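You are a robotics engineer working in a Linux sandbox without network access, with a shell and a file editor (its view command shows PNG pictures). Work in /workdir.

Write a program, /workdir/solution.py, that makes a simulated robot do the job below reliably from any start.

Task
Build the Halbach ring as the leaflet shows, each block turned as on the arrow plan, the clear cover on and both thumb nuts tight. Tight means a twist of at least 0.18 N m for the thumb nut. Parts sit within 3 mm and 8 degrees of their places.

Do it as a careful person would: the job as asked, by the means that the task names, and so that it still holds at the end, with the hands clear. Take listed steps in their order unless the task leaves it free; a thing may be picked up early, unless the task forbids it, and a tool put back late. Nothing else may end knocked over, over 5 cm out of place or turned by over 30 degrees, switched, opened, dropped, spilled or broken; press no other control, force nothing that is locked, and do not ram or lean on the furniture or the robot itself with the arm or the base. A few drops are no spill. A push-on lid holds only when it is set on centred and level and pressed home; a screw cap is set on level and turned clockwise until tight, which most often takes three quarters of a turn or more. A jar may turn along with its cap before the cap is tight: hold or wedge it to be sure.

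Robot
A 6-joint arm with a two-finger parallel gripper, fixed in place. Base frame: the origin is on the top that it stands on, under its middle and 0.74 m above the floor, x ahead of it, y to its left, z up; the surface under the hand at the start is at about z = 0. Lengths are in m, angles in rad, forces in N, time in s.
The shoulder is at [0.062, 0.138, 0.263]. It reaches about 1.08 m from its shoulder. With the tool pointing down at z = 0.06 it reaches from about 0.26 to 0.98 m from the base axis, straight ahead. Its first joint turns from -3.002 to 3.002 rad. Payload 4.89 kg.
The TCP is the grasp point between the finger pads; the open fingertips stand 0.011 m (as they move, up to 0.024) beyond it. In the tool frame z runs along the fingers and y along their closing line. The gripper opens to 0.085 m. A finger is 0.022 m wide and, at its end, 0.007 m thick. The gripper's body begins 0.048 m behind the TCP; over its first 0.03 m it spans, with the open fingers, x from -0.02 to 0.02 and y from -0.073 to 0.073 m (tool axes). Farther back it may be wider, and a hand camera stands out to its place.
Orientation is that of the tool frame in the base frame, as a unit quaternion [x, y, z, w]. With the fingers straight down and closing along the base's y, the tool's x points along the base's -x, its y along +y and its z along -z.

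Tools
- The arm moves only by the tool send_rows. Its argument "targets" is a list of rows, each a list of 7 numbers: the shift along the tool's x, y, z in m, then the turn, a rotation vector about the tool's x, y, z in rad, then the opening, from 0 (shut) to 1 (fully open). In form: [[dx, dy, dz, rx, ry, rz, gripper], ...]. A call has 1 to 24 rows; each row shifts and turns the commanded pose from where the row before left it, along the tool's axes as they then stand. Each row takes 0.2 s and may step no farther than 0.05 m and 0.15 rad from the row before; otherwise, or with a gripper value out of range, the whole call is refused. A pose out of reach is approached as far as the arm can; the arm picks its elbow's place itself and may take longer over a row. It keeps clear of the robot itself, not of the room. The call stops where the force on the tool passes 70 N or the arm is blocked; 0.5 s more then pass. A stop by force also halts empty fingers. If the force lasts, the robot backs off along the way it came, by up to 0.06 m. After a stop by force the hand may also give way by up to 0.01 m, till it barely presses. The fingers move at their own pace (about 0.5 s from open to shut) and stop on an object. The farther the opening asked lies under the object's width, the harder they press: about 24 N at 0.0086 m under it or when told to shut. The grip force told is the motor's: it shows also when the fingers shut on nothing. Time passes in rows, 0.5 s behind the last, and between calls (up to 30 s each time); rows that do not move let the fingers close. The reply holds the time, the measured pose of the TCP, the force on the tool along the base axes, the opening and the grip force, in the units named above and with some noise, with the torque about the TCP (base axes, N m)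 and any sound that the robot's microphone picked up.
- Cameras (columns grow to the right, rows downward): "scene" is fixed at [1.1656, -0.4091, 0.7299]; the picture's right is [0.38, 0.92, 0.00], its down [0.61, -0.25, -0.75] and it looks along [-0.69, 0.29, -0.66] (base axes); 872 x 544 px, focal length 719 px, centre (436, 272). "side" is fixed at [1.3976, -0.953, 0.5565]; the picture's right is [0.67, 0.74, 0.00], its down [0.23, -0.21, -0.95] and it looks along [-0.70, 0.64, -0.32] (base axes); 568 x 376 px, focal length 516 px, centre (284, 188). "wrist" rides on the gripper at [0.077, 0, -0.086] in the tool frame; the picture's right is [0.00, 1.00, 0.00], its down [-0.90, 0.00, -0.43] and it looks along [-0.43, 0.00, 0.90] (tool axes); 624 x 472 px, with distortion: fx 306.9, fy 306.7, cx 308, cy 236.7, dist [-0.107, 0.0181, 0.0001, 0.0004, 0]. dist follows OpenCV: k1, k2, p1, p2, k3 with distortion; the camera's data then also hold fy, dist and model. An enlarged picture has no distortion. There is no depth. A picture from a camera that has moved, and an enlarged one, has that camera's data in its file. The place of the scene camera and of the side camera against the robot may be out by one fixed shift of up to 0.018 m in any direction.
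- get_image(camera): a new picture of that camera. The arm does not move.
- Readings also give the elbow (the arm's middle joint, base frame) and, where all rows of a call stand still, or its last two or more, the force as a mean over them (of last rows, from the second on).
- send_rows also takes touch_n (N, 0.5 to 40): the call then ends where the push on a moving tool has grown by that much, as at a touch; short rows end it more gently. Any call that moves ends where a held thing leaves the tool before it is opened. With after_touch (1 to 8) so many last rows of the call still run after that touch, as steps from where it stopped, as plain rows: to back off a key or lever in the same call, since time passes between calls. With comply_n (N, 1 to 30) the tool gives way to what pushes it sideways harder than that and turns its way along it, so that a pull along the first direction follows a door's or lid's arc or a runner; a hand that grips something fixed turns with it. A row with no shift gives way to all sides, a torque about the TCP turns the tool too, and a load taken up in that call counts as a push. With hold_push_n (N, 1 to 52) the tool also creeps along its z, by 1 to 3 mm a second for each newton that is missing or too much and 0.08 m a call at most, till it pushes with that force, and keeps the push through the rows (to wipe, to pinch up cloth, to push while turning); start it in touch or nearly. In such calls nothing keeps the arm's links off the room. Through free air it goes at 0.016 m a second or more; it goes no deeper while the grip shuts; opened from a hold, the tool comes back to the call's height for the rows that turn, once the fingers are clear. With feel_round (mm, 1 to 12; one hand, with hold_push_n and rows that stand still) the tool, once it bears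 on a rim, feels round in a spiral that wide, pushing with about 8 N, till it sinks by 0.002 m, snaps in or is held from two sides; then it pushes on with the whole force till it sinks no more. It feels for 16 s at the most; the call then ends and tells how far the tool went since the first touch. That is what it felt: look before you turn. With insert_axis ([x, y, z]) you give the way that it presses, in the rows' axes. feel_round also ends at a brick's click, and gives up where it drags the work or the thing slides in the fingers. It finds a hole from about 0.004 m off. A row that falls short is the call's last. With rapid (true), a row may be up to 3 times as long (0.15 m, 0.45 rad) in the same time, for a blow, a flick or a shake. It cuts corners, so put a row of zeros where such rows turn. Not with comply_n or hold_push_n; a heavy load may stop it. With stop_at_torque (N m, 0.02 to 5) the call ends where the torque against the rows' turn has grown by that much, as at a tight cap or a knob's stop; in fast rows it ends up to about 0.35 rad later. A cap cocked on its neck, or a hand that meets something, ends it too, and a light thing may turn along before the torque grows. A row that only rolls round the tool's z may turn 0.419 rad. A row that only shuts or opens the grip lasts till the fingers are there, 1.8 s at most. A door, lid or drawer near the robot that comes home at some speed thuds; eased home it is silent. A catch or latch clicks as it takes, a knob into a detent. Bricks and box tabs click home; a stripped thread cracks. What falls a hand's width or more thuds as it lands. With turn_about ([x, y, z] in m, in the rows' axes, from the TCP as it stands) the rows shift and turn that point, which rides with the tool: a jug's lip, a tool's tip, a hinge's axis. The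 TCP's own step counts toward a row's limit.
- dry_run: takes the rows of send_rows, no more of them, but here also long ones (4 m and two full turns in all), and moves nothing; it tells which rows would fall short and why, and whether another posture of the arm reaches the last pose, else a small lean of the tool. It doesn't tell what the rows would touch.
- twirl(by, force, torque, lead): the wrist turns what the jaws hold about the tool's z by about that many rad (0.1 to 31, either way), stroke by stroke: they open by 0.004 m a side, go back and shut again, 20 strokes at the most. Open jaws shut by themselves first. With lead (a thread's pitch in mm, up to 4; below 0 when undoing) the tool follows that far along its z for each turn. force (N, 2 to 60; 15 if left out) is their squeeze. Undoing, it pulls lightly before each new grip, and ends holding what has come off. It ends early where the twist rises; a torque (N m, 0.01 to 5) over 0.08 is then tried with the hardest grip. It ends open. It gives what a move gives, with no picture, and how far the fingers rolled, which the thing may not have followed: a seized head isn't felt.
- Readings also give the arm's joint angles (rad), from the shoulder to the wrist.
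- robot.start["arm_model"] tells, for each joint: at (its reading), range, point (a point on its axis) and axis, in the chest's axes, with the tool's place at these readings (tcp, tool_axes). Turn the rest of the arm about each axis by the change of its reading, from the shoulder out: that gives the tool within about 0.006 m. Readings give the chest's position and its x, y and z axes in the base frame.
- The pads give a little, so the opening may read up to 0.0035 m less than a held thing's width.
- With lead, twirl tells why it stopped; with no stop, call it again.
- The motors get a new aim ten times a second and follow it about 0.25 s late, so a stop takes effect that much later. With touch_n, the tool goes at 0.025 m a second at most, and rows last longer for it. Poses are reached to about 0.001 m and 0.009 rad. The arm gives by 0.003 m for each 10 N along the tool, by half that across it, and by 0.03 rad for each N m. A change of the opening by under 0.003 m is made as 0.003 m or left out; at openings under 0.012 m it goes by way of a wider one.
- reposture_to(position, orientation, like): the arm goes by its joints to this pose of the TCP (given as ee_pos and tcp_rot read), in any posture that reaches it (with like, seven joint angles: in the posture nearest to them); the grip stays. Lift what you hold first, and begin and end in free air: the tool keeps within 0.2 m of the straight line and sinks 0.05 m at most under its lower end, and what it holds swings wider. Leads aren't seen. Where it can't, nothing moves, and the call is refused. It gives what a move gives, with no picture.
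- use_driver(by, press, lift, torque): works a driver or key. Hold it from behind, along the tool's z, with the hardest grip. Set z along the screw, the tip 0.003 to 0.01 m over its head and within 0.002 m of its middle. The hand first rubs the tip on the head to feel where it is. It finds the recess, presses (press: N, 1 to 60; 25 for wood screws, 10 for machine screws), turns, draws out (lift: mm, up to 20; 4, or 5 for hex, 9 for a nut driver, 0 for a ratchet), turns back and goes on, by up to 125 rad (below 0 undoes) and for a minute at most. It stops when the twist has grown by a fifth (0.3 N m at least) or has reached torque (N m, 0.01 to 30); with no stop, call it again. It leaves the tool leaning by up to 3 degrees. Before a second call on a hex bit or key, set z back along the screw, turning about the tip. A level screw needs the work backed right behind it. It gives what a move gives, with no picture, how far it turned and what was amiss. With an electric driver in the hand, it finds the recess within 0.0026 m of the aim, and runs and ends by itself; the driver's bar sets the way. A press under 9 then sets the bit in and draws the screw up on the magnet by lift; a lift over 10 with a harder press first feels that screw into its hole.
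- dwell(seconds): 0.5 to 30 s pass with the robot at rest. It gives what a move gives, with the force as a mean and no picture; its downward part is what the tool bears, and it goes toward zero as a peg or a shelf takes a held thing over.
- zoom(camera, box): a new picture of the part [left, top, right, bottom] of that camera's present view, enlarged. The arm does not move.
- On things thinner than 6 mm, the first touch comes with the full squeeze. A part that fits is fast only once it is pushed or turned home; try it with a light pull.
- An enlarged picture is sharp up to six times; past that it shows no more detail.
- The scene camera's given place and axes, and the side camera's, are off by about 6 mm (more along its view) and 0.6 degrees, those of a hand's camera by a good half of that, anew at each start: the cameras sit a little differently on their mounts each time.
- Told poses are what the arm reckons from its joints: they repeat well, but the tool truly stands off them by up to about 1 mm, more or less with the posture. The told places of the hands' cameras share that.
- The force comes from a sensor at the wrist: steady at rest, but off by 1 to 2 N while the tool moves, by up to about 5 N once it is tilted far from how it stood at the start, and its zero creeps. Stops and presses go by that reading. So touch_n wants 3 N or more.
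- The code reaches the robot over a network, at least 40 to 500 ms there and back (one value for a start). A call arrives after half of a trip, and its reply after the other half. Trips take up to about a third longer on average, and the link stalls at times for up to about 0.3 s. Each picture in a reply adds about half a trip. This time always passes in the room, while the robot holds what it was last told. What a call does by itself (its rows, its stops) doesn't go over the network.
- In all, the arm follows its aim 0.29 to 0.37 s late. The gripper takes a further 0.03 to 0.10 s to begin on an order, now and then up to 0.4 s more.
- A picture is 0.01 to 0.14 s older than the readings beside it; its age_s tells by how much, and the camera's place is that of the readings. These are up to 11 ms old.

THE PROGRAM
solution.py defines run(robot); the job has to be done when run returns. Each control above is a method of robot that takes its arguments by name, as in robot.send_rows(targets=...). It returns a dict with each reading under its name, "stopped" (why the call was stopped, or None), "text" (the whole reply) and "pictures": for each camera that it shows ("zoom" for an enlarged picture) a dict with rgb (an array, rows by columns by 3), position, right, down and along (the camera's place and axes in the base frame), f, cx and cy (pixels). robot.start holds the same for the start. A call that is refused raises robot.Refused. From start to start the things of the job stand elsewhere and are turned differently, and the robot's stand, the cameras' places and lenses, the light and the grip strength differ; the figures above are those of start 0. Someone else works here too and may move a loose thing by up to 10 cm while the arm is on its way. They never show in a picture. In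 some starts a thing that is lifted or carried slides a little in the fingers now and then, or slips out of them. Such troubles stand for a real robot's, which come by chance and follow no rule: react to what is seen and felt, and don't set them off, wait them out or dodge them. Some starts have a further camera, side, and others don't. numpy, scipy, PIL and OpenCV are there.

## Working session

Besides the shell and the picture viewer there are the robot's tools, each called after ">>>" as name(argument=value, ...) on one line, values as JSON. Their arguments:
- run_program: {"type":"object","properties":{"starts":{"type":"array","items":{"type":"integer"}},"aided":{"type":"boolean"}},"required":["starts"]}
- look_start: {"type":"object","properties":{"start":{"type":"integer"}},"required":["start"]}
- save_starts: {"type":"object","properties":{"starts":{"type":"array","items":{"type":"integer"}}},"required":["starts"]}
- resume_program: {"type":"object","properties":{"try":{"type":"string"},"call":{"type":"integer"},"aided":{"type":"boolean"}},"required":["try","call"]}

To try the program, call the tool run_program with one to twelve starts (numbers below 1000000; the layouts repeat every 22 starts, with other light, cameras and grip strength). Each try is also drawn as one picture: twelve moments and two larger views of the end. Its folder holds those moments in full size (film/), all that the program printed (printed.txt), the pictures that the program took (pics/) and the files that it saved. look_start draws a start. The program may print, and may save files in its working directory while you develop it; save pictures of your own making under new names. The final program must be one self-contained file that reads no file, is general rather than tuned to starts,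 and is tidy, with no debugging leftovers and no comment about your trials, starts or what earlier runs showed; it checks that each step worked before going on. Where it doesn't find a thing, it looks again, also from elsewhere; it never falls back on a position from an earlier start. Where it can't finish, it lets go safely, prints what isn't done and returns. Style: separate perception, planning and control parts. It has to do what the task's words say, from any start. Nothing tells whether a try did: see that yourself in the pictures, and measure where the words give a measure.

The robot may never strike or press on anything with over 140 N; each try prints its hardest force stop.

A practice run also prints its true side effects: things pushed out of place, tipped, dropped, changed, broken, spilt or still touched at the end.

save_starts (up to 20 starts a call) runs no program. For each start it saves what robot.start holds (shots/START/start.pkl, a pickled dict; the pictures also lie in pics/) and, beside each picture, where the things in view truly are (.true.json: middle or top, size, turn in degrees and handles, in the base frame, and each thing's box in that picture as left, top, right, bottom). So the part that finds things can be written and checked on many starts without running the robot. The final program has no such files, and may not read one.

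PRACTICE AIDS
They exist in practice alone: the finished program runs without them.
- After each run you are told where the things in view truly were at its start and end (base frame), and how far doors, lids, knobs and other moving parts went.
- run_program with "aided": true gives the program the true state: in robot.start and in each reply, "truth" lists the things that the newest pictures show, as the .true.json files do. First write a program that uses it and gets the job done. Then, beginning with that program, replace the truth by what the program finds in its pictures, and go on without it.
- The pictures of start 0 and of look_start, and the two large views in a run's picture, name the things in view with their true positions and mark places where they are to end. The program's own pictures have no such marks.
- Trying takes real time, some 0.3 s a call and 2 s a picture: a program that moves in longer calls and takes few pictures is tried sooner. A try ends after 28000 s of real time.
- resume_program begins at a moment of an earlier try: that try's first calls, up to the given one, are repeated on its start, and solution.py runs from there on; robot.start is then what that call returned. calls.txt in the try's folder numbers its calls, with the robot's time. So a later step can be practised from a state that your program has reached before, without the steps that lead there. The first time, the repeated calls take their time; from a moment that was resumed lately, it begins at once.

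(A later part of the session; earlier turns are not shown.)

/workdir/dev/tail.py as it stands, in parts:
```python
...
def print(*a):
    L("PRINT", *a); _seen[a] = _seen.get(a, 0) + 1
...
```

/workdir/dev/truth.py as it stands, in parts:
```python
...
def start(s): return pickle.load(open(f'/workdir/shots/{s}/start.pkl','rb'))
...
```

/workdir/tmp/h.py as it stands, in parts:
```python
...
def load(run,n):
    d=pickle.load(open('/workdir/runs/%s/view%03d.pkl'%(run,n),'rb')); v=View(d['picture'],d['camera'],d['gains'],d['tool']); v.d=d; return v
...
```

>>> run_program(starts=[100,108,109,96,97,98,99,101,102,103,104,105])

```text
start 100: the program ran to its end; ended at 629 s after 474 calls; force stops 0; side effects: none; picture: runs/034_start100/film.png
truly, at the start (base frame, m): ring base middle [0.483, -0.262, 0.029], turned -180.0 degrees; arrow block middle [0.634, -0.357, 0.016], turned 41.0 degrees; arrow block middle [0.588, -0.085, 0.016], turned 111.0 degrees; arrow block middle [0.714, -0.198, 0.016], turned -20.0 degrees; arrow block middle [0.781, -0.062, 0.016], turned -86.0 degrees; arrow block middle [0.505, -0.124, 0.016], turned -166.0 degrees; arrow block middle [0.709, -0.276, 0.016], turned 58.0 degrees; arrow block middle [0.798, -0.213, 0.016], turned 44.0 degrees; arrow block middle [0.62, -0.411, 0.016], turned 110.0 degrees; clear cover middle [0.2, -0.299, 0.014], turned -92.0 degrees; thumb nut middle [0.293, -0.067, 0.008], turned -144.0 degrees; thumb nut middle [0.046, -0.242, 0.008], turned 27.0 degrees; leaflet middle [0.251, -0.543, 0.133], turned 176.0 degrees
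truly, at the end (base frame, m): ring base middle [0.482, -0.262, 0.029], turned -180.0 degrees; arrow block middle [0.442, -0.233, 0.03], turned -90.0 degrees; arrow block middle [0.522, -0.232, 0.03], turned 90.0 degrees; arrow block middle [0.522, -0.311, 0.03], turned -90.0 degrees; arrow block middle [0.482, -0.328, 0.03], turned 180.0 degrees; arrow block middle [0.482, -0.215, 0.03], turned 180.0 degrees; arrow block middle [0.538, -0.272, 0.03], turned 0.0 degrees; arrow block middle [0.427, -0.272, 0.03], turned 0.0 degrees; arrow block middle [0.443, -0.312, 0.03], turned 91.0 degrees; clear cover middle [0.482, -0.271, 0.06], turned 0.0 degrees; thumb nut middle [0.576, -0.272, 0.059], turned -92.0 degrees; thumb nut middle [0.388, -0.272, 0.059], turned 168.0 degrees; leaflet middle [0.251, -0.543, 0.133], turned 176.0 degrees; arrow plan middle [0.652, -0.548, 0.133], turned -176.0 degrees
Setback: the fingers closed to 0.010 m, which is not the block's width.
Setback: the block has slid too far in the fingers.
Setback: the nut slipped out of the fingers.
The ring is built and both nuts are tight.

start 108: the program ran to its end; ended at 3997 s after 3381 calls; force stops 1, the hardest at 70 N; side effects: none; picture: runs/034_start108/film.png
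truly, at the start (base frame, m): ring base middle [0.377, 0.138, 0.029], turned 179.0 degrees; arrow block middle [0.709, 0.161, 0.016], turned -54.0 degrees; arrow block middle [0.657, 0.359, 0.016], turned 166.0 degrees; arrow block middle [0.58, 0.404, 0.016], turned -65.0 degrees; arrow block middle [0.458, 0.355, 0.016], turned -51.0 degrees; arrow block middle [0.57, 0.065, 0.016], turned -62.0 degrees; arrow block middle [0.585, 0.192, 0.016], turned 105.0 degrees; arrow block middle [0.592, 0.33, 0.016], turned 156.0 degrees; arrow block middle [0.766, 0.221, 0.016], turned 131.0 degrees; clear cover middle [0.3, -0.131, 0.014], turned -45.0 degrees; thumb nut middle [0.169, 0.089, 0.008], turned 123.0 degrees; thumb nut middle [0.167, -0.27, 0.008], turned 138.0 degrees; leaflet middle [0.472, -0.315, 0.133], turned -141.0 degrees
truly, at the end (base frame, m): ring base middle [0.377, 0.136, 0.029], turned 179.0 degrees; arrow block middle [0.433, 0.125, 0.03], turned -1.0 degrees; arrow block middle [0.378, 0.182, 0.03], turned 179.0 degrees; arrow block middle [0.376, 0.07, 0.03], turned 179.0 degrees; arrow block middle [0.338, 0.167, 0.03], turned -91.0 degrees; arrow block middle [0.415, 0.086, 0.03], turned -91.0 degrees; arrow block middle [0.417, 0.165, 0.03], turned 89.0 degrees; arrow block middle [0.336, 0.087, 0.03], turned 89.0 degrees; arrow block middle [0.321, 0.128, 0.03], turned -2.0 degrees; clear cover middle [0.377, 0.126, 0.06], turned -1.0 degrees; thumb nut middle [0.639, 0.115, 0.008], turned 152.0 degrees; thumb nut middle [0.471, 0.124, 0.059], turned -89.0 degrees; arrow plan middle [0.794, 0.046, 0.133], turned -139.0 degrees
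Setback: the block has slid too far in the fingers.
Setback: no nut could be taken.
Setback: no nut could be taken.
Setback: no nut could be taken.
Setback: no nut could be taken.
Setback: no nut could be taken.
Setback: no nut could be taken.
Setback: no nut could be taken.
Setback: no nut could be taken.
Setback: no nut could be taken.
Setback: no nut could be taken.
Setback: no nut could be taken.
Setback: no nut could be taken.
Setback: no nut could be taken.
Giving up: Trouble('no nut could be taken').
Not done: 1 nut(s) still to be fitted.

start 109: the program ran to its end; ended at 522 s after 430 calls; force stops 0; side effects: none; picture: runs/034_start109/film.png
truly, at the start (base frame, m): ring base middle [0.399, -0.355, 0.029], turned -131.0 degrees; arrow block middle [0.507, -0.662, 0.016], turned -128.0 degrees; arrow block middle [0.699, -0.559, 0.016], turned -85.0 degrees; arrow block middle [0.527, -0.551, 0.016], turned -137.0 degrees; arrow block middle [0.551, -0.452, 0.016], turned -113.0 degrees; arrow block middle [0.438, -0.541, 0.016], turned -109.0 degrees; arrow block middle [0.49, -0.508, 0.016], turned 83.0 degrees; arrow block middle [0.497, -0.601, 0.016], turned -73.0 degrees; arrow block middle [0.26, -0.458, 0.016], turned 94.0 degrees; clear cover middle [0.29, -0.153, 0.014], turned 32.0 degrees; thumb nut middle [0.179, -0.075, 0.008], turned 25.0 degrees; thumb nut middle [0.105, -0.246, 0.008], turned -43.0 degrees
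truly, at the end (base frame, m): ring base middle [0.399, -0.355, 0.029], turned -131.0 degrees; arrow block middle [0.463, -0.357, 0.03], turned -41.0 degrees; arrow block middle [0.371, -0.404, 0.03], turned 49.0 degrees; arrow block middle [0.364, -0.325, 0.03], turned -130.0 degrees; arrow block middle [0.402, -0.306, 0.03], turned 139.0 degrees; arrow block middle [0.449, -0.398, 0.03], turned -130.0 degrees; arrow block middle [0.443, -0.318, 0.03], turned 49.0 degrees; arrow block middle [0.351, -0.366, 0.03], turned -41.0 degrees; arrow block middle [0.411, -0.417, 0.03], turned 139.0 degrees; clear cover middle [0.406, -0.361, 0.06], turned 49.0 degrees; thumb nut middle [0.345, -0.432, 0.059], turned 125.0 degrees; thumb nut middle [0.468, -0.29, 0.059], turned 72.0 degrees; arrow plan middle [0.336, -0.746, 0.133], turned 145.0 degrees; leaflet middle [-0.001, -0.456, 0.133], turned 136.0 degrees
Setback: the block has slid too far in the fingers.
Setback: the fingers closed to 0.009 m, which is not the block's width.
The ring is built and both nuts are tight.

start 96: the program ran to its end; ended at 551 s after 405 calls; force stops 0; side effects: none; picture: runs/034_start96/film.png
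truly, at the start (base frame, m): ring base middle [0.538, -0.163, 0.029], turned 172.0 degrees; arrow block middle [0.78, 0.048, 0.016], turned -100.0 degrees; arrow block middle [0.527, 0.025, 0.016], turned -70.0 degrees; arrow block middle [0.652, 0.091, 0.016], turned 62.0 degrees; arrow block middle [0.394, -0.312, 0.016], turned -131.0 degrees; arrow block middle [0.541, -0.323, 0.016], turned -68.0 degrees; arrow block middle [0.861, -0.11, 0.016], turned 81.0 degrees; arrow block middle [0.699, -0.164, 0.016], turned 69.0 degrees; arrow block middle [0.754, -0.122, 0.016], turned 56.0 degrees; clear cover middle [0.288, -0.152, 0.014], turned -69.0 degrees; thumb nut middle [0.145, -0.23, 0.008], turned -143.0 degrees; thumb nut middle [0.078, -0.283, 0.008], turned 134.0 degrees
truly, at the end (base frame, m): ring base middle [0.538, -0.163, 0.029], turned 172.0 degrees; arrow block middle [0.482, -0.165, 0.03], turned -8.0 degrees; arrow block middle [0.529, -0.229, 0.03], turned 172.0 degrees; arrow block middle [0.592, -0.182, 0.03], turned -8.0 degrees; arrow block middle [0.57, -0.218, 0.03], turned -98.0 degrees; arrow block middle [0.504, -0.128, 0.03], turned -98.0 degrees; arrow block middle [0.544, -0.118, 0.03], turned 172.0 degrees; arrow block middle [0.581, -0.14, 0.03], turned 81.0 degrees; arrow block middle [0.491, -0.207, 0.03], turned 82.0 degrees; clear cover middle [0.537, -0.174, 0.06], turned -8.0 degrees; thumb nut middle [0.444, -0.16, 0.059], turned 7.0 degrees; thumb nut middle [0.63, -0.187, 0.059], turned -162.0 degrees; arrow plan middle [0.811, -0.44, 0.133], turned -177.0 degrees; leaflet middle [0.321, -0.471, 0.133], turned -179.0 degrees
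Setback: the fingers closed to 0.008 m, which is not the block's width.
The ring is built and both nuts are tight.

start 97: the program ran to its end; ended at 595 s after 389 calls; force stops 0; side effects: none; picture: runs/034_start97/film.png
truly, at the start (base frame, m): ring base middle [0.488, 0.092, 0.029], turned -136.0 degrees; arrow block middle [0.671, 0.144, 0.016], turned -86.0 degrees; arrow block middle [0.632, 0.255, 0.016], turned 104.0 degrees; arrow block middle [0.673, 0.291, 0.016], turned 102.0 degrees; arrow block middle [0.714, 0.268, 0.016], turned -70.0 degrees; arrow block middle [0.466, 0.282, 0.016], turned 86.0 degrees; arrow block middle [0.537, 0.254, 0.016], turned -19.0 degrees; arrow block middle [0.416, 0.229, 0.016], turned 106.0 degrees; arrow block middle [0.578, 0.399, 0.016], turned -124.0 degrees; clear cover middle [0.344, -0.086, 0.014], turned -44.0 degrees; thumb nut middle [0.174, -0.139, 0.008], turned 176.0 degrees; thumb nut middle [0.253, -0.163, 0.008], turned 129.0 degrees
truly, at the end (base frame, m): ring base middle [0.487, 0.092, 0.029], turned -136.0 degrees; arrow block middle [0.533, 0.045, 0.03], turned -136.0 degrees; arrow block middle [0.495, 0.141, 0.03], turned 134.0 degrees; arrow block middle [0.455, 0.126, 0.03], turned -136.0 degrees; arrow block middle [0.438, 0.087, 0.03], turned -46.0 degrees; arrow block middle [0.535, 0.124, 0.03], turned 44.0 degrees; arrow block middle [0.55, 0.084, 0.03], turned -46.0 degrees; arrow block middle [0.454, 0.046, 0.03], turned 44.0 degrees; arrow block middle [0.493, 0.03, 0.03], turned 134.0 degrees; clear cover middle [0.494, 0.085, 0.06], turned 44.0 degrees; thumb nut middle [0.426, 0.02, 0.059], turned -46.0 degrees; thumb nut middle [0.562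, 0.151, 0.059], turned -140.0 degrees; leaflet middle [0.506, -0.268, 0.133], turned -135.0 degrees
Setback: the fingers closed to 0.010 m, which is not the block's width.
The ring is built and both nuts are tight.

start 98: the program ran to its end; ended at 477 s after 379 calls; force stops 0; side effects: none; picture: runs/034_start98/film.png
truly, at the start (base frame, m): ring base middle [0.473, -0.248, 0.029], turned -180.0 degrees; arrow block middle [0.486, -0.029, 0.016], turned -145.0 degrees; arrow block middle [0.868, -0.313, 0.016], turned -47.0 degrees; arrow block middle [0.706, -0.048, 0.016], turned 8.0 degrees; arrow block middle [0.642, -0.099, 0.016], turned 158.0 degrees; arrow block middle [0.82, -0.1, 0.016], turned -7.0 degrees; arrow block middle [0.641, -0.301, 0.016], turned 154.0 degrees; arrow block middle [0.702, -0.378, 0.016], turned -129.0 degrees; arrow block middle [0.861, -0.174, 0.016], turned -19.0 degrees; clear cover middle [0.242, -0.212, 0.014], turned -93.0 degrees; thumb nut middle [0.365, -0.045, 0.008], turned 136.0 degrees; thumb nut middle [0.11, -0.332, 0.008], turned 97.0 degrees
truly, at the end (base frame, m): ring base middle [0.473, -0.248, 0.029], turned -180.0 degrees; arrow block middle [0.473, -0.314, 0.03], turned -180.0 degrees; arrow block middle [0.434, -0.298, 0.03], turned 90.0 degrees; arrow block middle [0.529, -0.258, 0.03], turned 0.0 degrees; arrow block middle [0.512, -0.218, 0.03], turned 90.0 degrees; arrow block middle [0.417, -0.259, 0.03], turned 0.0 degrees; arrow block middle [0.473, -0.202, 0.03], turned -180.0 degrees; arrow block middle [0.513, -0.298, 0.03], turned -89.0 degrees; arrow block middle [0.433, -0.218, 0.03], turned -90.0 degrees; clear cover middle [0.473, -0.258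, 0.06], turned 0.0 degrees; thumb nut middle [0.379, -0.258, 0.059], turned 97.0 degrees; thumb nut middle [0.567, -0.258, 0.059], turned 145.0 degrees; arrow plan middle [0.688, -0.51, 0.133], turned -179.0 degrees; leaflet middle [0.279, -0.514, 0.133], turned 179.0 degrees
Setback: the fingers closed to 0.010 m, which is not the block's width.
The ring is built and both nuts are tight.

start 99: the program ran to its end; ended at 543 s after 370 calls; force stops 0; side effects: none; picture: runs/034_start99/film.png
truly, at the start (base frame, m): ring base middle [0.524, 0.134, 0.029], turned -134.0 degrees; arrow block middle [0.695, 0.24, 0.016], turned -55.0 degrees; arrow block middle [0.497, 0.48, 0.016], turned -101.0 degrees; arrow block middle [0.586, 0.371, 0.016], turned -114.0 degrees; arrow block middle [0.578, 0.303, 0.016], turned 121.0 degrees; arrow block middle [0.722, 0.289, 0.016], turned -17.0 degrees; arrow block middle [0.657, 0.364, 0.016], turned 128.0 degrees; arrow block middle [0.687, 0.451, 0.016], turned -19.0 degrees; arrow block middle [0.49, 0.332, 0.016], turned -1.0 degrees; clear cover middle [0.331, -0.033, 0.014], turned -29.0 degrees; thumb nut middle [0.342, 0.198, 0.008], turned -5.0 degrees; thumb nut middle [0.21, -0.148, 0.008], turned 127.0 degrees
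truly, at the end (base frame, m): ring base middle [0.524, 0.135, 0.029], turned -134.0 degrees; arrow block middle [0.587, 0.129, 0.03], turned -44.0 degrees; arrow block middle [0.492, 0.088, 0.03], turned 46.0 degrees; arrow block middle [0.532, 0.072, 0.03], turned 137.0 degrees; arrow block middle [0.529, 0.183, 0.03], turned 136.0 degrees; arrow block middle [0.571, 0.09, 0.03], turned -134.0 degrees; arrow block middle [0.49, 0.167, 0.03], turned -134.0 degrees; arrow block middle [0.569, 0.168, 0.03], turned 47.0 degrees; arrow block middle [0.475, 0.126, 0.03], turned -43.0 degrees; clear cover middle [0.53, 0.128, 0.06], turned 46.0 degrees; thumb nut middle [0.466, 0.06, 0.059], turned -63.0 degrees; thumb nut middle [0.596, 0.196, 0.059], turned -116.0 degrees; arrow plan middle [0.903, 0.095, 0.133], turned -137.0 degrees; leaflet middle [0.574, -0.224, 0.133], turned -138.0 degrees
The ring is built and both nuts are tight.

start 101: the program ran to its end; ended at 639 s after 403 calls; force stops 0; side effects: none; picture: runs/034_start101/film.png
truly, at the start (base frame, m): ring base middle [0.433, -0.252, 0.029], turned 31.0 degrees; arrow block middle [0.544, -0.117, 0.016], turned 14.0 degrees; arrow block middle [0.241, -0.044, 0.016], turned 81.0 degrees; arrow block middle [0.516, -0.068, 0.016], turned -90.0 degrees; arrow block middle [0.497, 0.056, 0.016], turned -75.0 degrees; arrow block middle [0.335, 0.035, 0.016], turned 118.0 degrees; arrow block middle [0.36, 0.083, 0.016], turned -67.0 degrees; arrow block middle [0.574, -0.038, 0.016], turned -75.0 degrees; arrow block middle [0.248, -0.107, 0.016], turned 95.0 degrees; clear cover middle [0.758, -0.408, 0.014], turned -57.0 degrees; thumb nut middle [0.508, -0.414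, 0.008], turned -105.0 degrees; thumb nut middle [0.68, -0.135, 0.008], turned 125.0 degrees
truly, at the end (base frame, m): ring base middle [0.433, -0.251, 0.029], turned 31.0 degrees; arrow block middle [0.414, -0.296, 0.03], turned -59.0 degrees; arrow block middle [0.476, -0.214, 0.03], turned -149.0 degrees; arrow block middle [0.374, -0.229, 0.03], turned 121.0 degrees; arrow block middle [0.482, -0.257, 0.03], turned 121.0 degrees; arrow block middle [0.379, -0.271, 0.03], turned -149.0 degrees; arrow block middle [0.399, -0.194, 0.03], turned 31.0 degrees; arrow block middle [0.441, -0.189, 0.03], turned -59.0 degrees; arrow block middle [0.456, -0.29, 0.03], turned 30.0 degrees; clear cover middle [0.428, -0.243, 0.06], turned -149.0 degrees; thumb nut middle [0.509, -0.194, 0.059], turned -54.0 degrees; thumb nut middle [0.347, -0.29, 0.059], turned 152.0 degrees
Setback: the fingers closed to 0.009 m, which is not the block's width.
The ring is built and both nuts are tight.

start 102: the program ran to its end; ended at 608 s after 368 calls; force stops 0; side effects: none; picture: runs/034_start102/film.png
truly, at the start (base frame, m): ring base middle [0.497, -0.334, 0.029], turned 1.0 degrees; arrow block middle [0.682, -0.316, 0.016], turned 119.0 degrees; arrow block middle [0.666, -0.242, 0.016], turned -143.0 degrees; arrow block middle [0.792, -0.058, 0.016], turned 98.0 degrees; arrow block middle [0.468, -0.165, 0.016], turned -177.0 degrees; arrow block middle [0.91, -0.16, 0.016], turned -75.0 degrees; arrow block middle [0.772, -0.274, 0.016], turned 176.0 degrees; arrow block middle [0.34, -0.243, 0.016], turned -62.0 degrees; arrow block middle [0.82, -0.299, 0.016], turned 89.0 degrees; clear cover middle [0.224, -0.228, 0.014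], turned -94.0 degrees; thumb nut middle [0.065, -0.299, 0.008], turned 125.0 degrees; thumb nut middle [0.446, -0.117, 0.008], turned -148.0 degrees; leaflet middle [0.269, -0.57, 0.133], turned 179.0 degrees; arrow plan middle [0.677, -0.561, 0.133], turned -179.0 degrees
truly, at the end (base frame, m): ring base middle [0.497, -0.334, 0.029], turned 1.0 degrees; arrow block middle [0.456, -0.284, 0.03], turned 91.0 degrees; arrow block middle [0.535, -0.284, 0.03], turned -89.0 degrees; arrow block middle [0.495, -0.267, 0.03], turned 1.0 degrees; arrow block middle [0.552, -0.322, 0.03], turned -179.0 degrees; arrow block middle [0.44, -0.325, 0.03], turned -179.0 degrees; arrow block middle [0.537, -0.362, 0.03], turned 91.0 degrees; arrow block middle [0.457, -0.364, 0.03], turned -89.0 degrees; arrow block middle [0.497, -0.38, 0.03], turned 1.0 degrees; clear cover middle [0.496, -0.324, 0.06], turned 1.0 degrees; thumb nut middle [0.59, -0.322, 0.059], turned -171.0 degrees; thumb nut middle [0.402, -0.326, 0.059], turned 172.0 degrees; arrow plan middle [0.677, -0.561, 0.133], turned -179.0 degrees; leaflet middle [0.269, -0.57, 0.133], turned 179.0 degrees
The ring is built and both nuts are tight.

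start 103: the program ran to its end; ended at 575 s after 370 calls; force stops 0; side effects: none; picture: runs/034_start103/film.png
truly, at the start (base frame, m): ring base middle [0.509, -0.277, 0.029], turned 176.0 degrees; arrow block middle [0.726, -0.212, 0.016], turned 42.0 degrees; arrow block middle [0.802, -0.374, 0.016], turned -87.0 degrees; arrow block middle [0.687, -0.285, 0.016], turned -23.0 degrees; arrow block middle [0.582, -0.075, 0.016], turned 176.0 degrees; arrow block middle [0.629, 0.004, 0.016], turned -144.0 degrees; arrow block middle [0.792, -0.305, 0.016], turned -157.0 degrees; arrow block middle [0.712, -0.095, 0.016], turned -159.0 degrees; arrow block middle [0.442, -0.049, 0.016], turned -27.0 degrees; clear cover middle [0.276, -0.28, 0.014], turned -92.0 degrees; thumb nut middle [0.352, -0.097, 0.008], turned -170.0 degrees; thumb nut middle [0.165, -0.244, 0.008], turned 50.0 degrees; leaflet middle [0.306, -0.524, 0.133], turned -179.0 degrees
truly, at the end (base frame, m): ring base middle [0.508, -0.277, 0.029], turned 176.0 degrees; arrow block middle [0.451, -0.284, 0.03], turned -4.0 degrees; arrow block middle [0.55, -0.251, 0.03], turned 86.0 degrees; arrow block middle [0.564, -0.291, 0.03], turned -4.0 degrees; arrow block middle [0.504, -0.343, 0.03], turned 175.0 degrees; arrow block middle [0.465, -0.323, 0.03], turned 86.0 degrees; arrow block middle [0.512, -0.232, 0.03], turned 176.0 degrees; arrow block middle [0.544, -0.33, 0.03], turned -94.0 degrees; arrow block middle [0.471, -0.245, 0.03], turned -94.0 degrees; clear cover middle [0.508, -0.288, 0.06], turned -4.0 degrees; thumb nut middle [0.414, -0.28, 0.059], turned 166.0 degrees; thumb nut middle [0.601, -0.294, 0.059], turned 151.0 degrees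; arrow plan middle [0.726, -0.507, 0.133], turned 177.0 degrees; leaflet middle [0.306, -0.524, 0.133], turned -179.0 degrees
Setback: the block slipped out of the fingers.
The ring is built and both nuts are tight.

start 104: the program ran to its end; ended at 604 s after 434 calls; force stops 0; side effects: none; picture: runs/034_start104/film.png
truly, at the start (base frame, m): ring base middle [0.54, 0.082, 0.029], turned -138.0 degrees; arrow block middle [0.67, 0.232, 0.016], turned -64.0 degrees; arrow block middle [0.571, 0.265, 0.016], turned 123.0 degrees; arrow block middle [0.765, 0.203, 0.016], turned 30.0 degrees; arrow block middle [0.402, 0.271, 0.016], turned 89.0 degrees; arrow block middle [0.797, 0.419, 0.016], turned -148.0 degrees; arrow block middle [0.543, 0.317, 0.016], turned 145.0 degrees; arrow block middle [0.762, 0.351, 0.016], turned -157.0 degrees; arrow block middle [0.378, 0.313, 0.016], turned 66.0 degrees; clear cover middle [0.335, -0.054, 0.014], turned -47.0 degrees; thumb nut middle [0.335, 0.116, 0.008], turned 114.0 degrees; thumb nut middle [0.319, -0.261, 0.008], turned -62.0 degrees
truly, at the end (base frame, m): ring base middle [0.54, 0.082, 0.029], turned -138.0 degrees; arrow block middle [0.602, 0.072, 0.03], turned -48.0 degrees; arrow block middle [0.549, 0.13, 0.03], turned 132.0 degrees; arrow block middle [0.491, 0.077, 0.03], turned -48.0 degrees; arrow block middle [0.583, 0.033, 0.03], turned -138.0 degrees; arrow block middle [0.504, 0.037, 0.03], turned 42.0 degrees; arrow block middle [0.544, 0.019, 0.03], turned 132.0 degrees; arrow block middle [0.509, 0.116, 0.03], turned -137.0 degrees; arrow block middle [0.587, 0.112, 0.03], turned 42.0 degrees; clear cover middle [0.547, 0.074, 0.06], turned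 42.0 degrees; thumb nut middle [0.477, 0.012, 0.059], turned 89.0 degrees; thumb nut middle [0.616, 0.138, 0.059], turned -22.0 degrees; arrow plan middle [0.834, 0.078, 0.133], turned -135.0 degrees; leaflet middle [0.597, -0.222, 0.133], turned -135.0 degrees
Setback: the block slipped out of the fingers.
Setback: the fingers closed to 0.010 m, which is not the block's width.
Setback: the block slipped out of the fingers.
The ring is built and both nuts are tight.

start 105: the program ran to its end; ended at 541 s after 345 calls; force stops 0; side effects: none; picture: runs/034_start105/film.png
truly, at the start (base frame, m): ring base middle [0.485, -0.281, 0.029], turned -175.0 degrees; arrow block middle [0.511, -0.095, 0.016], turned 5.0 degrees; arrow block middle [0.363, -0.133, 0.016], turned -62.0 degrees; arrow block middle [0.764, -0.287, 0.016], turned -43.0 degrees; arrow block middle [0.734, -0.225, 0.016], turned -40.0 degrees; arrow block middle [0.665, -0.366, 0.016], turned 155.0 degrees; arrow block middle [0.69, -0.209, 0.016], turned 1.0 degrees; arrow block middle [0.608, -0.104, 0.016], turned -10.0 degrees; arrow block middle [0.705, -0.108, 0.016], turned 1.0 degrees; clear cover middle [0.237, -0.253, 0.014], turned -84.0 degrees; thumb nut middle [0.238, -0.407, 0.008], turned 118.0 degrees; thumb nut middle [0.017, -0.325, 0.008], turned 54.0 degrees
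truly, at the end (base frame, m): ring base middle [0.485, -0.28, 0.029], turned -175.0 degrees; arrow block middle [0.541, -0.285, 0.03], turned 5.0 degrees; arrow block middle [0.443, -0.254, 0.03], turned -85.0 degrees; arrow block middle [0.43, -0.295, 0.03], turned 5.0 degrees; arrow block middle [0.48, -0.235, 0.03], turned -175.0 degrees; arrow block middle [0.491, -0.347, 0.03], turned -175.0 degrees; arrow block middle [0.521, -0.247, 0.03], turned 95.0 degrees; arrow block middle [0.529, -0.327, 0.03], turned -85.0 degrees; arrow block middle [0.45, -0.333, 0.03], turned 95.0 degrees; clear cover middle [0.486, -0.29, 0.06], turned 5.0 degrees; thumb nut middle [0.392, -0.299, 0.059], turned 149.0 degrees; thumb nut middle [0.579, -0.282, 0.059], turned 135.0 degrees; arrow plan middle [0.758, -0.526, 0.133], turned 176.0 degrees
The ring is built and both nuts are tight.
```

View /workdir/runs/034_start108/film.png

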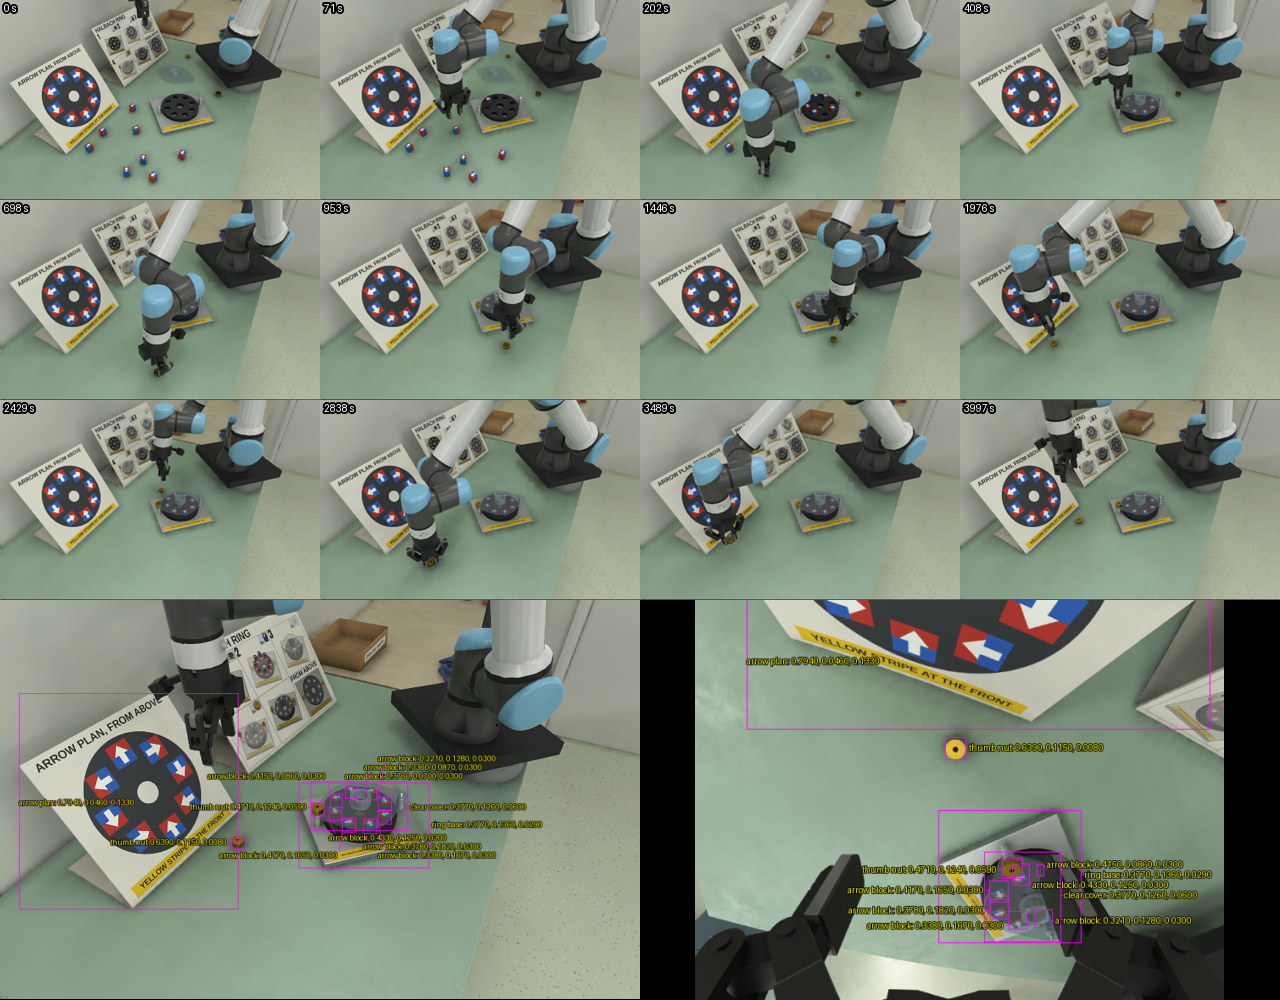

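```bash
cd /workdir; python - <<'EOF'
import pickle,glob,numpy as np
s=pickle.load(open(sorted(glob.glob('shots/*/start.pkl'))[0],'rb'))
m=s['arm_model']
print({k:v for k,v in m.items() if k!='joints'})
for j in m.get('joints',[]): print(j)
EOF
grep -v "dry_run\|zoom" runs/034_start108/calls.txt | awk '{print $4,$5,$6,$7,$8,$9,$10}' | sort | uniq -c | sort -rn | head; cat dev/x_dry.py | head -30
```

```text
{'at': [-0.01361, 0.0, 0.0, 1.99177, 1.99194, 1.57097, -0.01379], 'range': [[-2.96706, 2.96706], [-1.65806, 1.95477], [0.0, 0.0], [0.03491, 2.86234], [-1.15192, 4.76475], [-2.96706, 2.96706], [-3.05433, 3.05433]], 'point': [[0.06, 0.0, 0.0], [0.0619, 0.138, 0.0], [0.0619, 0.138, 0.0], [0.0601, 0.007, 0.425], [0.4178, 0.0021, 0.2648], [0.4196, 0.1291, 0.2648], [0.5196, 0.1277, 0.1648]], 'axis': [[0.0, 0.0, 1.0], [0.0136, 0.9999, 0.0], [0.0, 0.0, 0.0], [0.0136, 0.9999, 0.0], [-0.0136, -0.9999, 0.0], [-0.9999, 0.0136, -0.0001], [0.0001, -0.0001, -1.0]], 'slides': [False, False, False, False, False, False, False], 'tcp': [0.5196, 0.1277, 0.0228], 'tool_axes': [[-1.0, -0.0002, -0.0001], [-0.0002, 1.0, -0.0001], [0.0001, -0.0001, -1.0]]}
   1794 send_rows      
      3 get_image      
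def experiment(robot):
    import re
    hand = Hand(robot.r); rng = np.random.default_rng(1); out = []
    while len(out) < 330:
        a = rng.uniform(-2.3, 2.3); r = rng.uniform(0.28, 0.6)
        lean = rng.uniform(0, 1.0); d = rng.uniform(0, 2 * np.pi)
        goal = rigid((0.06 + r * np.cos(a), r * np.sin(a), 0.025), lean * np.array([np.cos(d), np.sin(d), 0])) @ DOWN
        goal = goal @ level(yaw=rng.uniform(-2.5, 2.5) - posture(goal).roll)
        if posture(goal).ease < 0 or posture(goal @ level(z=-STANDOFF)).ease < 0: continue
        if min(STAND[0].distance(posture(goal).balls[:16, :3])) > 0.16 and posture(goal).ease > 0.06 and rng.random() < 0.9: continue
        out1 = level(0.06 + 0.6 * np.cos(a), 0.6 * np.sin(a), 0.25) @ DOWN
        out1 = out1 @ level(yaw=posture(goal).roll - posture(out1).roll)
        arc = [level(0.06) @ level(yaw=s * a) @ level(0.6, 0, 0.25) @ DOWN for s in np.linspace(0, 1, 6)]
        arc = [t @ level(yaw=posture(goal).roll * s - posture(t).roll) for t, s in zip(arc, np.linspace(0, 1, 6))]
        hover = goal @ level(z=-STANDOFF)
        mid = sweep(arc[-1], raised(hover, 0.08), step=0.06)
        if posture(mid).ease.min() < 0 or abs(np.diff(posture(np.array([arc[-1], *mid, hover, goal])).roll)).max() > 1: continue
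        poses = np.array([*arc, *mid[-12:], raised(hover, 0.04), hover, goal @ level(z=-0.05), goal @ level(z=-0.025), goal])
        steps = inverse(np.array([hand.aim, *poses[:-1]])) @ poses
        rows = [[*map(float, step[:3, 3]), *map(float, turn_of(step)), 0.4] for step in steps]
        try: text = robot.r.dry_run(targets=rows)["text"]
        except robot.Refused as e: continue
        out.append((poses, text))
    _pickle.dump(out, open("dry.pkl", "wb"))
```

```bash
cd /workdir; ls; ls dev src; wc -l src/*.py; cat src/a_head.py
```

```text
dev
pics
runs
shots
solution.py
src
start0
tmp
dev:
__pycache__
build.sh
geo0.py
lg.sh
lib0.py
lib1.py
sol.py
tail.py
truth.py
x_drop.py
x_dry.py
x_near.py
x_res.py
x_tight.py

src:
a_head.py
b_see.py
c_plan.py
d_control.py
   251 src/a_head.py
   760 src/b_see.py
   473 src/c_plan.py
   787 src/d_control.py
  2271 total
"""Builds the Halbach ring: eight arrow blocks, the clear cover and two thumb nuts.

The file has four parts: measures and geometry, perception, planning and control.
Poses are 4 x 4 matrices in the robot's base frame; lengths are in metres.
"""
import itertools
from dataclasses import dataclass
from functools import cached_property

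import cv2
import numpy as np
from scipy.optimize import least_squares
from scipy.spatial import Delaunay
from scipy.spatial.transform import Rotation

# ======================================================================================
# Measures and geometry
# ======================================================================================

PART_COUNTS = {"block": 8, "cover": 1, "nut": 2}
TIGHT_TORQUE = 0.18

# The ring base. Its frame lies on the table under the ring, with y away from the stripe.
PLATE_MIDDLE, PLATE_HALF, PLATE_TOP = (0.0, -0.010), (0.112, 0.098), 0.014
STRIPE_MIDDLE, STRIPE_HALF = (0.0, -0.0953), (0.100, 0.0095)
RING_RADIUS, RING_BORE, RING_TOP = 0.080, 0.016, 0.030
POCKET_ANGLES = np.arange(8) * np.pi / 4
POCKETS = 0.056 * np.c_[np.cos(POCKET_ANGLES), np.sin(POCKET_ANGLES)]
POCKET_HALF = 0.0105
POSTS = np.array([[-0.094, 0.0], [0.094, 0.0]])
POST_RADIUS, POST_TOP, STUD_TOP = 0.008, 0.046, 0.058

# A block's and a nut's frame lie in their middle; a block's arrow points along its x, a nut's collar is below.
BLOCK_HALF = np.array([0.010, 0.010, 0.016])
ARROW = np.array([[8, 0], [0, 6.6], [0, 2.7], [-8, 2.7], [-8, -2.7], [0, -2.7], [0, -6.6]]) / 1000
NUT_RADIUS, NUT_KNURL, NUT_BORE, NUT_HALF = 0.013, 0.0002, 0.0036, 0.008
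COLLAR_RADIUS, COLLAR_BORE, COLLAR_TOP = 0.0095, 0.004, -0.004
THREAD_PITCH, NUT_TRAVEL = 0.001, 0.005

# The cover's frame lies in the middle of its underside, with its holes on x.
COVER_RADIUS, COVER_EAR, COVER_HOLE, COVER_THICK = 0.075, 0.014, 0.004, 0.005
HUB_RADIUS, HUB_BORE, HUB_TOP = 0.022, 0.015, 0.028

# A board's frame lies in the middle of its foot, with x to the reader's right.
BOARD_SLOPE, BOARD_LENGTH = np.radians(60), 0.303
PLAN_HALF, LEAFLET_HALF = 0.150, 0.210
PLAN_DISC, PLAN_SQUARE_RADIUS = (0.0, 0.152), 0.0845
PLAN_STRIPE_MIDDLE, PLAN_STRIPE_HALF = (0.0, 0.019), (0.1325, 0.0125)

X, Y, Z = np.eye(3)
DOWN = np.diag([1.0, -1.0, -1.0, 1.0])


def rigid(shift=(0, 0, 0), turn=(0, 0, 0)):
    """Pose or stack of poses from shifts and rotation vectors."""
    shift, turn = np.broadcast_arrays(np.asarray(shift, float), np.asarray(turn, float))
    out = np.zeros(shift.shape[:-1] + (4, 4))
    out[..., :3, :3] = Rotation.from_rotvec(turn.reshape(-1, 3).copy()).as_matrix().reshape(*shift.shape, 3)
    out[..., :3, 3] = shift
    out[..., 3, 3] = 1
    return out


def level(x=0.0, y=0.0, z=0.0, yaw=0.0):
    """Pose or stack of poses that are turned about the vertical only."""
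    x, y, z, yaw = np.broadcast_arrays(x, y, z, yaw)
    return rigid(np.stack([x, y, z], -1), yaw[..., None] * Z)


def frame(x_axis, y_axis, z_axis, origin):
    out = np.eye(4)
    out[:3] = np.column_stack([x_axis, y_axis, z_axis, origin])
    return out


def inverse(pose):
    return np.linalg.inv(pose)


def carry(pose, points):
    """Takes points from the frame of a pose, or of each pose in a stack, to the outer frame."""
    return points @ np.swapaxes(pose[..., :3, :3], -1, -2) + pose[..., None, :3, 3]


def nudged(pose, change, axes=np.eye(3)):
    """Shifts and turns a pose about its own origin; the changes are given along the axes."""
    change = np.asarray(change, float)
    out = rigid(turn=change[..., 3:] @ axes.T) @ pose
    out[..., :3, 3] = pose[:3, 3] + change[..., :3] @ axes.T
    return out


def raised(pose, height):
    return level(z=height) @ pose


def yaw_of(pose):
    return np.arctan2(pose[1, 0], pose[0, 0])


def tilt_of(pose):
    """Angle between a pose's z axis and the vertical, up or down."""
    return np.arccos(np.clip(abs(pose[..., 2, 2]), 0, 1))


def turn_of(pose):
    return Rotation.from_matrix(pose[:3, :3]).as_rotvec()


def apart(first, second):
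    """Distance and angle between two poses."""
    step = inverse(first) @ second
    return np.linalg.norm(step[:3, 3]), np.linalg.norm(turn_of(step))


def across(first, second):
    """Horizontal distance between two poses."""
    return np.linalg.norm(first[..., :2, 3] - second[..., :2, 3], axis=-1)


def wrapped(angle):
    return (angle + np.pi) % (2 * np.pi) - np.pi


def unit(vectors):
    return vectors / np.maximum(np.linalg.norm(vectors, axis=-1, keepdims=True), 1e-12)


def grid(*axes):
    return np.array(list(itertools.product(*axes)), float)


def circle(middle, radius, z=0.0, count=32):
    angles = (np.arange(count) + 0.5) * 2 * np.pi / count
    return np.c_[middle[0] + radius * np.cos(angles), middle[1] + radius * np.sin(angles), np.full(count, z)]


def rectangle(middle, half, z=0.0):
    corners = np.array([[-1, -1], [1, -1], [1, 1], [-1, 1]]) * half + middle
    return np.c_[corners, np.full(4, z)]


def patch(middle, half, z=0.0, counts=(8, 8)):
    """Points spread evenly over a rectangle."""
    spans = [m + h * ((2 * np.arange(n) + 1) / n - 1) for m, h, n in zip(middle, half, counts)]
    return grid(*spans, [z])


def cover_outline(count=48):
    """Points round the cover's underside and the outward direction at each."""
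    side = np.arccos((COVER_RADIUS - COVER_EAR) / POSTS[1, 0])
    ear = np.linspace(-side, side, 12)
    belly = np.linspace(side, np.pi - side, 24)
    half = np.r_[POSTS[1] + COVER_EAR * np.c_[np.cos(ear), np.sin(ear)],
                 COVER_RADIUS * np.c_[np.cos(belly), np.sin(belly)]]
    loop = np.r_[half, -half, half[:1]]
    lengths = np.r_[0, np.cumsum(np.linalg.norm(np.diff(loop, axis=0), axis=1))]
    at = np.arange(count) * lengths[-1] / count
    points = np.c_[np.interp(at, lengths, loop[:, 0]), np.interp(at, lengths, loop[:, 1]), np.zeros(count)]
    return points, np.cross(unit(np.roll(points, -1, 0) - np.roll(points, 1, 0)), Z)


HULLS = {
    "block": grid(*[(-half, 0, half) for half in BLOCK_HALF]),
    "nut": np.concatenate([circle((0, 0), radius, z, 8) for radius, z in (
        (NUT_RADIUS, NUT_HALF), (NUT_RADIUS, COLLAR_TOP), (COLLAR_RADIUS, -NUT_HALF))]),
    "cover": np.concatenate([cover_outline(32)[0] * share for share in (1, 0.7, 0.35)])}


def board_face(board):
    """Frame on a board's printed face: x across, y up the slope, z out of the paper."""
    return board @ rigid(turn=BOARD_SLOPE * X)


def base_height(base, points):
    """Height of the table, the plate or the ring under each point."""
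    local = (points - base[:3, 3]) @ base[:3, :2]
    on_plate = (abs(local - PLATE_MIDDLE) < PLATE_HALF).all(-1)
    return np.where(np.linalg.norm(local, axis=-1) < RING_RADIUS, RING_TOP, on_plate * PLATE_TOP)


def footprint(part, points):
    """Whether points lie over or under a part that stands upright."""
    local = (points - part.pose[:3, 3]) @ part.pose[:3, :2]
    if part.kind == "block":
        return (abs(local) < BLOCK_HALF[:2]).all(-1)
    if part.kind == "nut":
        return np.linalg.norm(local, axis=-1) < NUT_RADIUS
    sides = circle((0, 0), 1, count=24)[:, :2]
    return (local @ sides.T < np.maximum(COVER_RADIUS, abs(sides @ POSTS[1]) + COVER_EAR)).all(-1)


@dataclass(eq=False)
class Part:
    """A block, nut or cover that was seen; `range` is how far away the camera was."""
    kind: str
    pose: np.ndarray
    range: float = 0.0


class Bench:
    """The map of the bench: the base, the boards, the loose parts and the parts built in."""

    def __init__(self):
        self.base = None
        self.boards = {}
        self.arrows = None
        self.loose = []
        self.done = set()
        self.threaded = None
        self.cover_lifted = False

    def board_list(self):
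        return [(pose, {"plan": PLAN_HALF, "leaflet": LEAFLET_HALF}[name]) for name, pose in self.boards.items()]

    def seat(self, kind, index=0):
        """Where a part is to end."""
        if kind == "block":
            return self.base @ level(*POCKETS[index], PLATE_TOP + BLOCK_HALF[2], self.arrows[index])
        if kind == "nut":
            return self.base @ level(*POSTS[index], POST_TOP + COVER_THICK + NUT_HALF)
        return self.base @ level(z=POST_TOP)

    def built(self):
        return [Part(kind, self.seat(kind, index)) for kind, index in sorted(self.done)]

    def is_built(self, part):
        return any(old.kind == part.kind and apart(old.pose, part.pose)[0] < 0.016 for old in self.built())

    def missing(self, kind):
        return [index for index in range(PART_COUNTS[kind]) if (kind, index) not in self.done]

    def next_kind(self):
        return next((kind for kind in PART_COUNTS if self.missing(kind)), None)

    def ground(self, points):
        """Height of the highest thing under each point on which a loose part may lie."""
        heights = base_height(self.base, points)
        for part in self.built():
            if part.kind == "block":
                heights = np.maximum(heights, POST_TOP * footprint(part, points))
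            elif part.kind == "cover":
                over = footprint(part, points) & (points[..., 2] > POST_TOP - 0.003)
                heights = np.maximum(heights, (POST_TOP + COVER_THICK) * over)
        for post in carry(self.base, np.c_[POSTS, (0, 0)]):
            heights = np.maximum(heights, STUD_TOP * (np.linalg.norm((points - post)[..., :2], axis=-1) < POST_RADIUS))
        return heights

    def on_base(self, part):
        return base_height(self.base, carry(part.pose, HULLS[part.kind])).max() > 0
```

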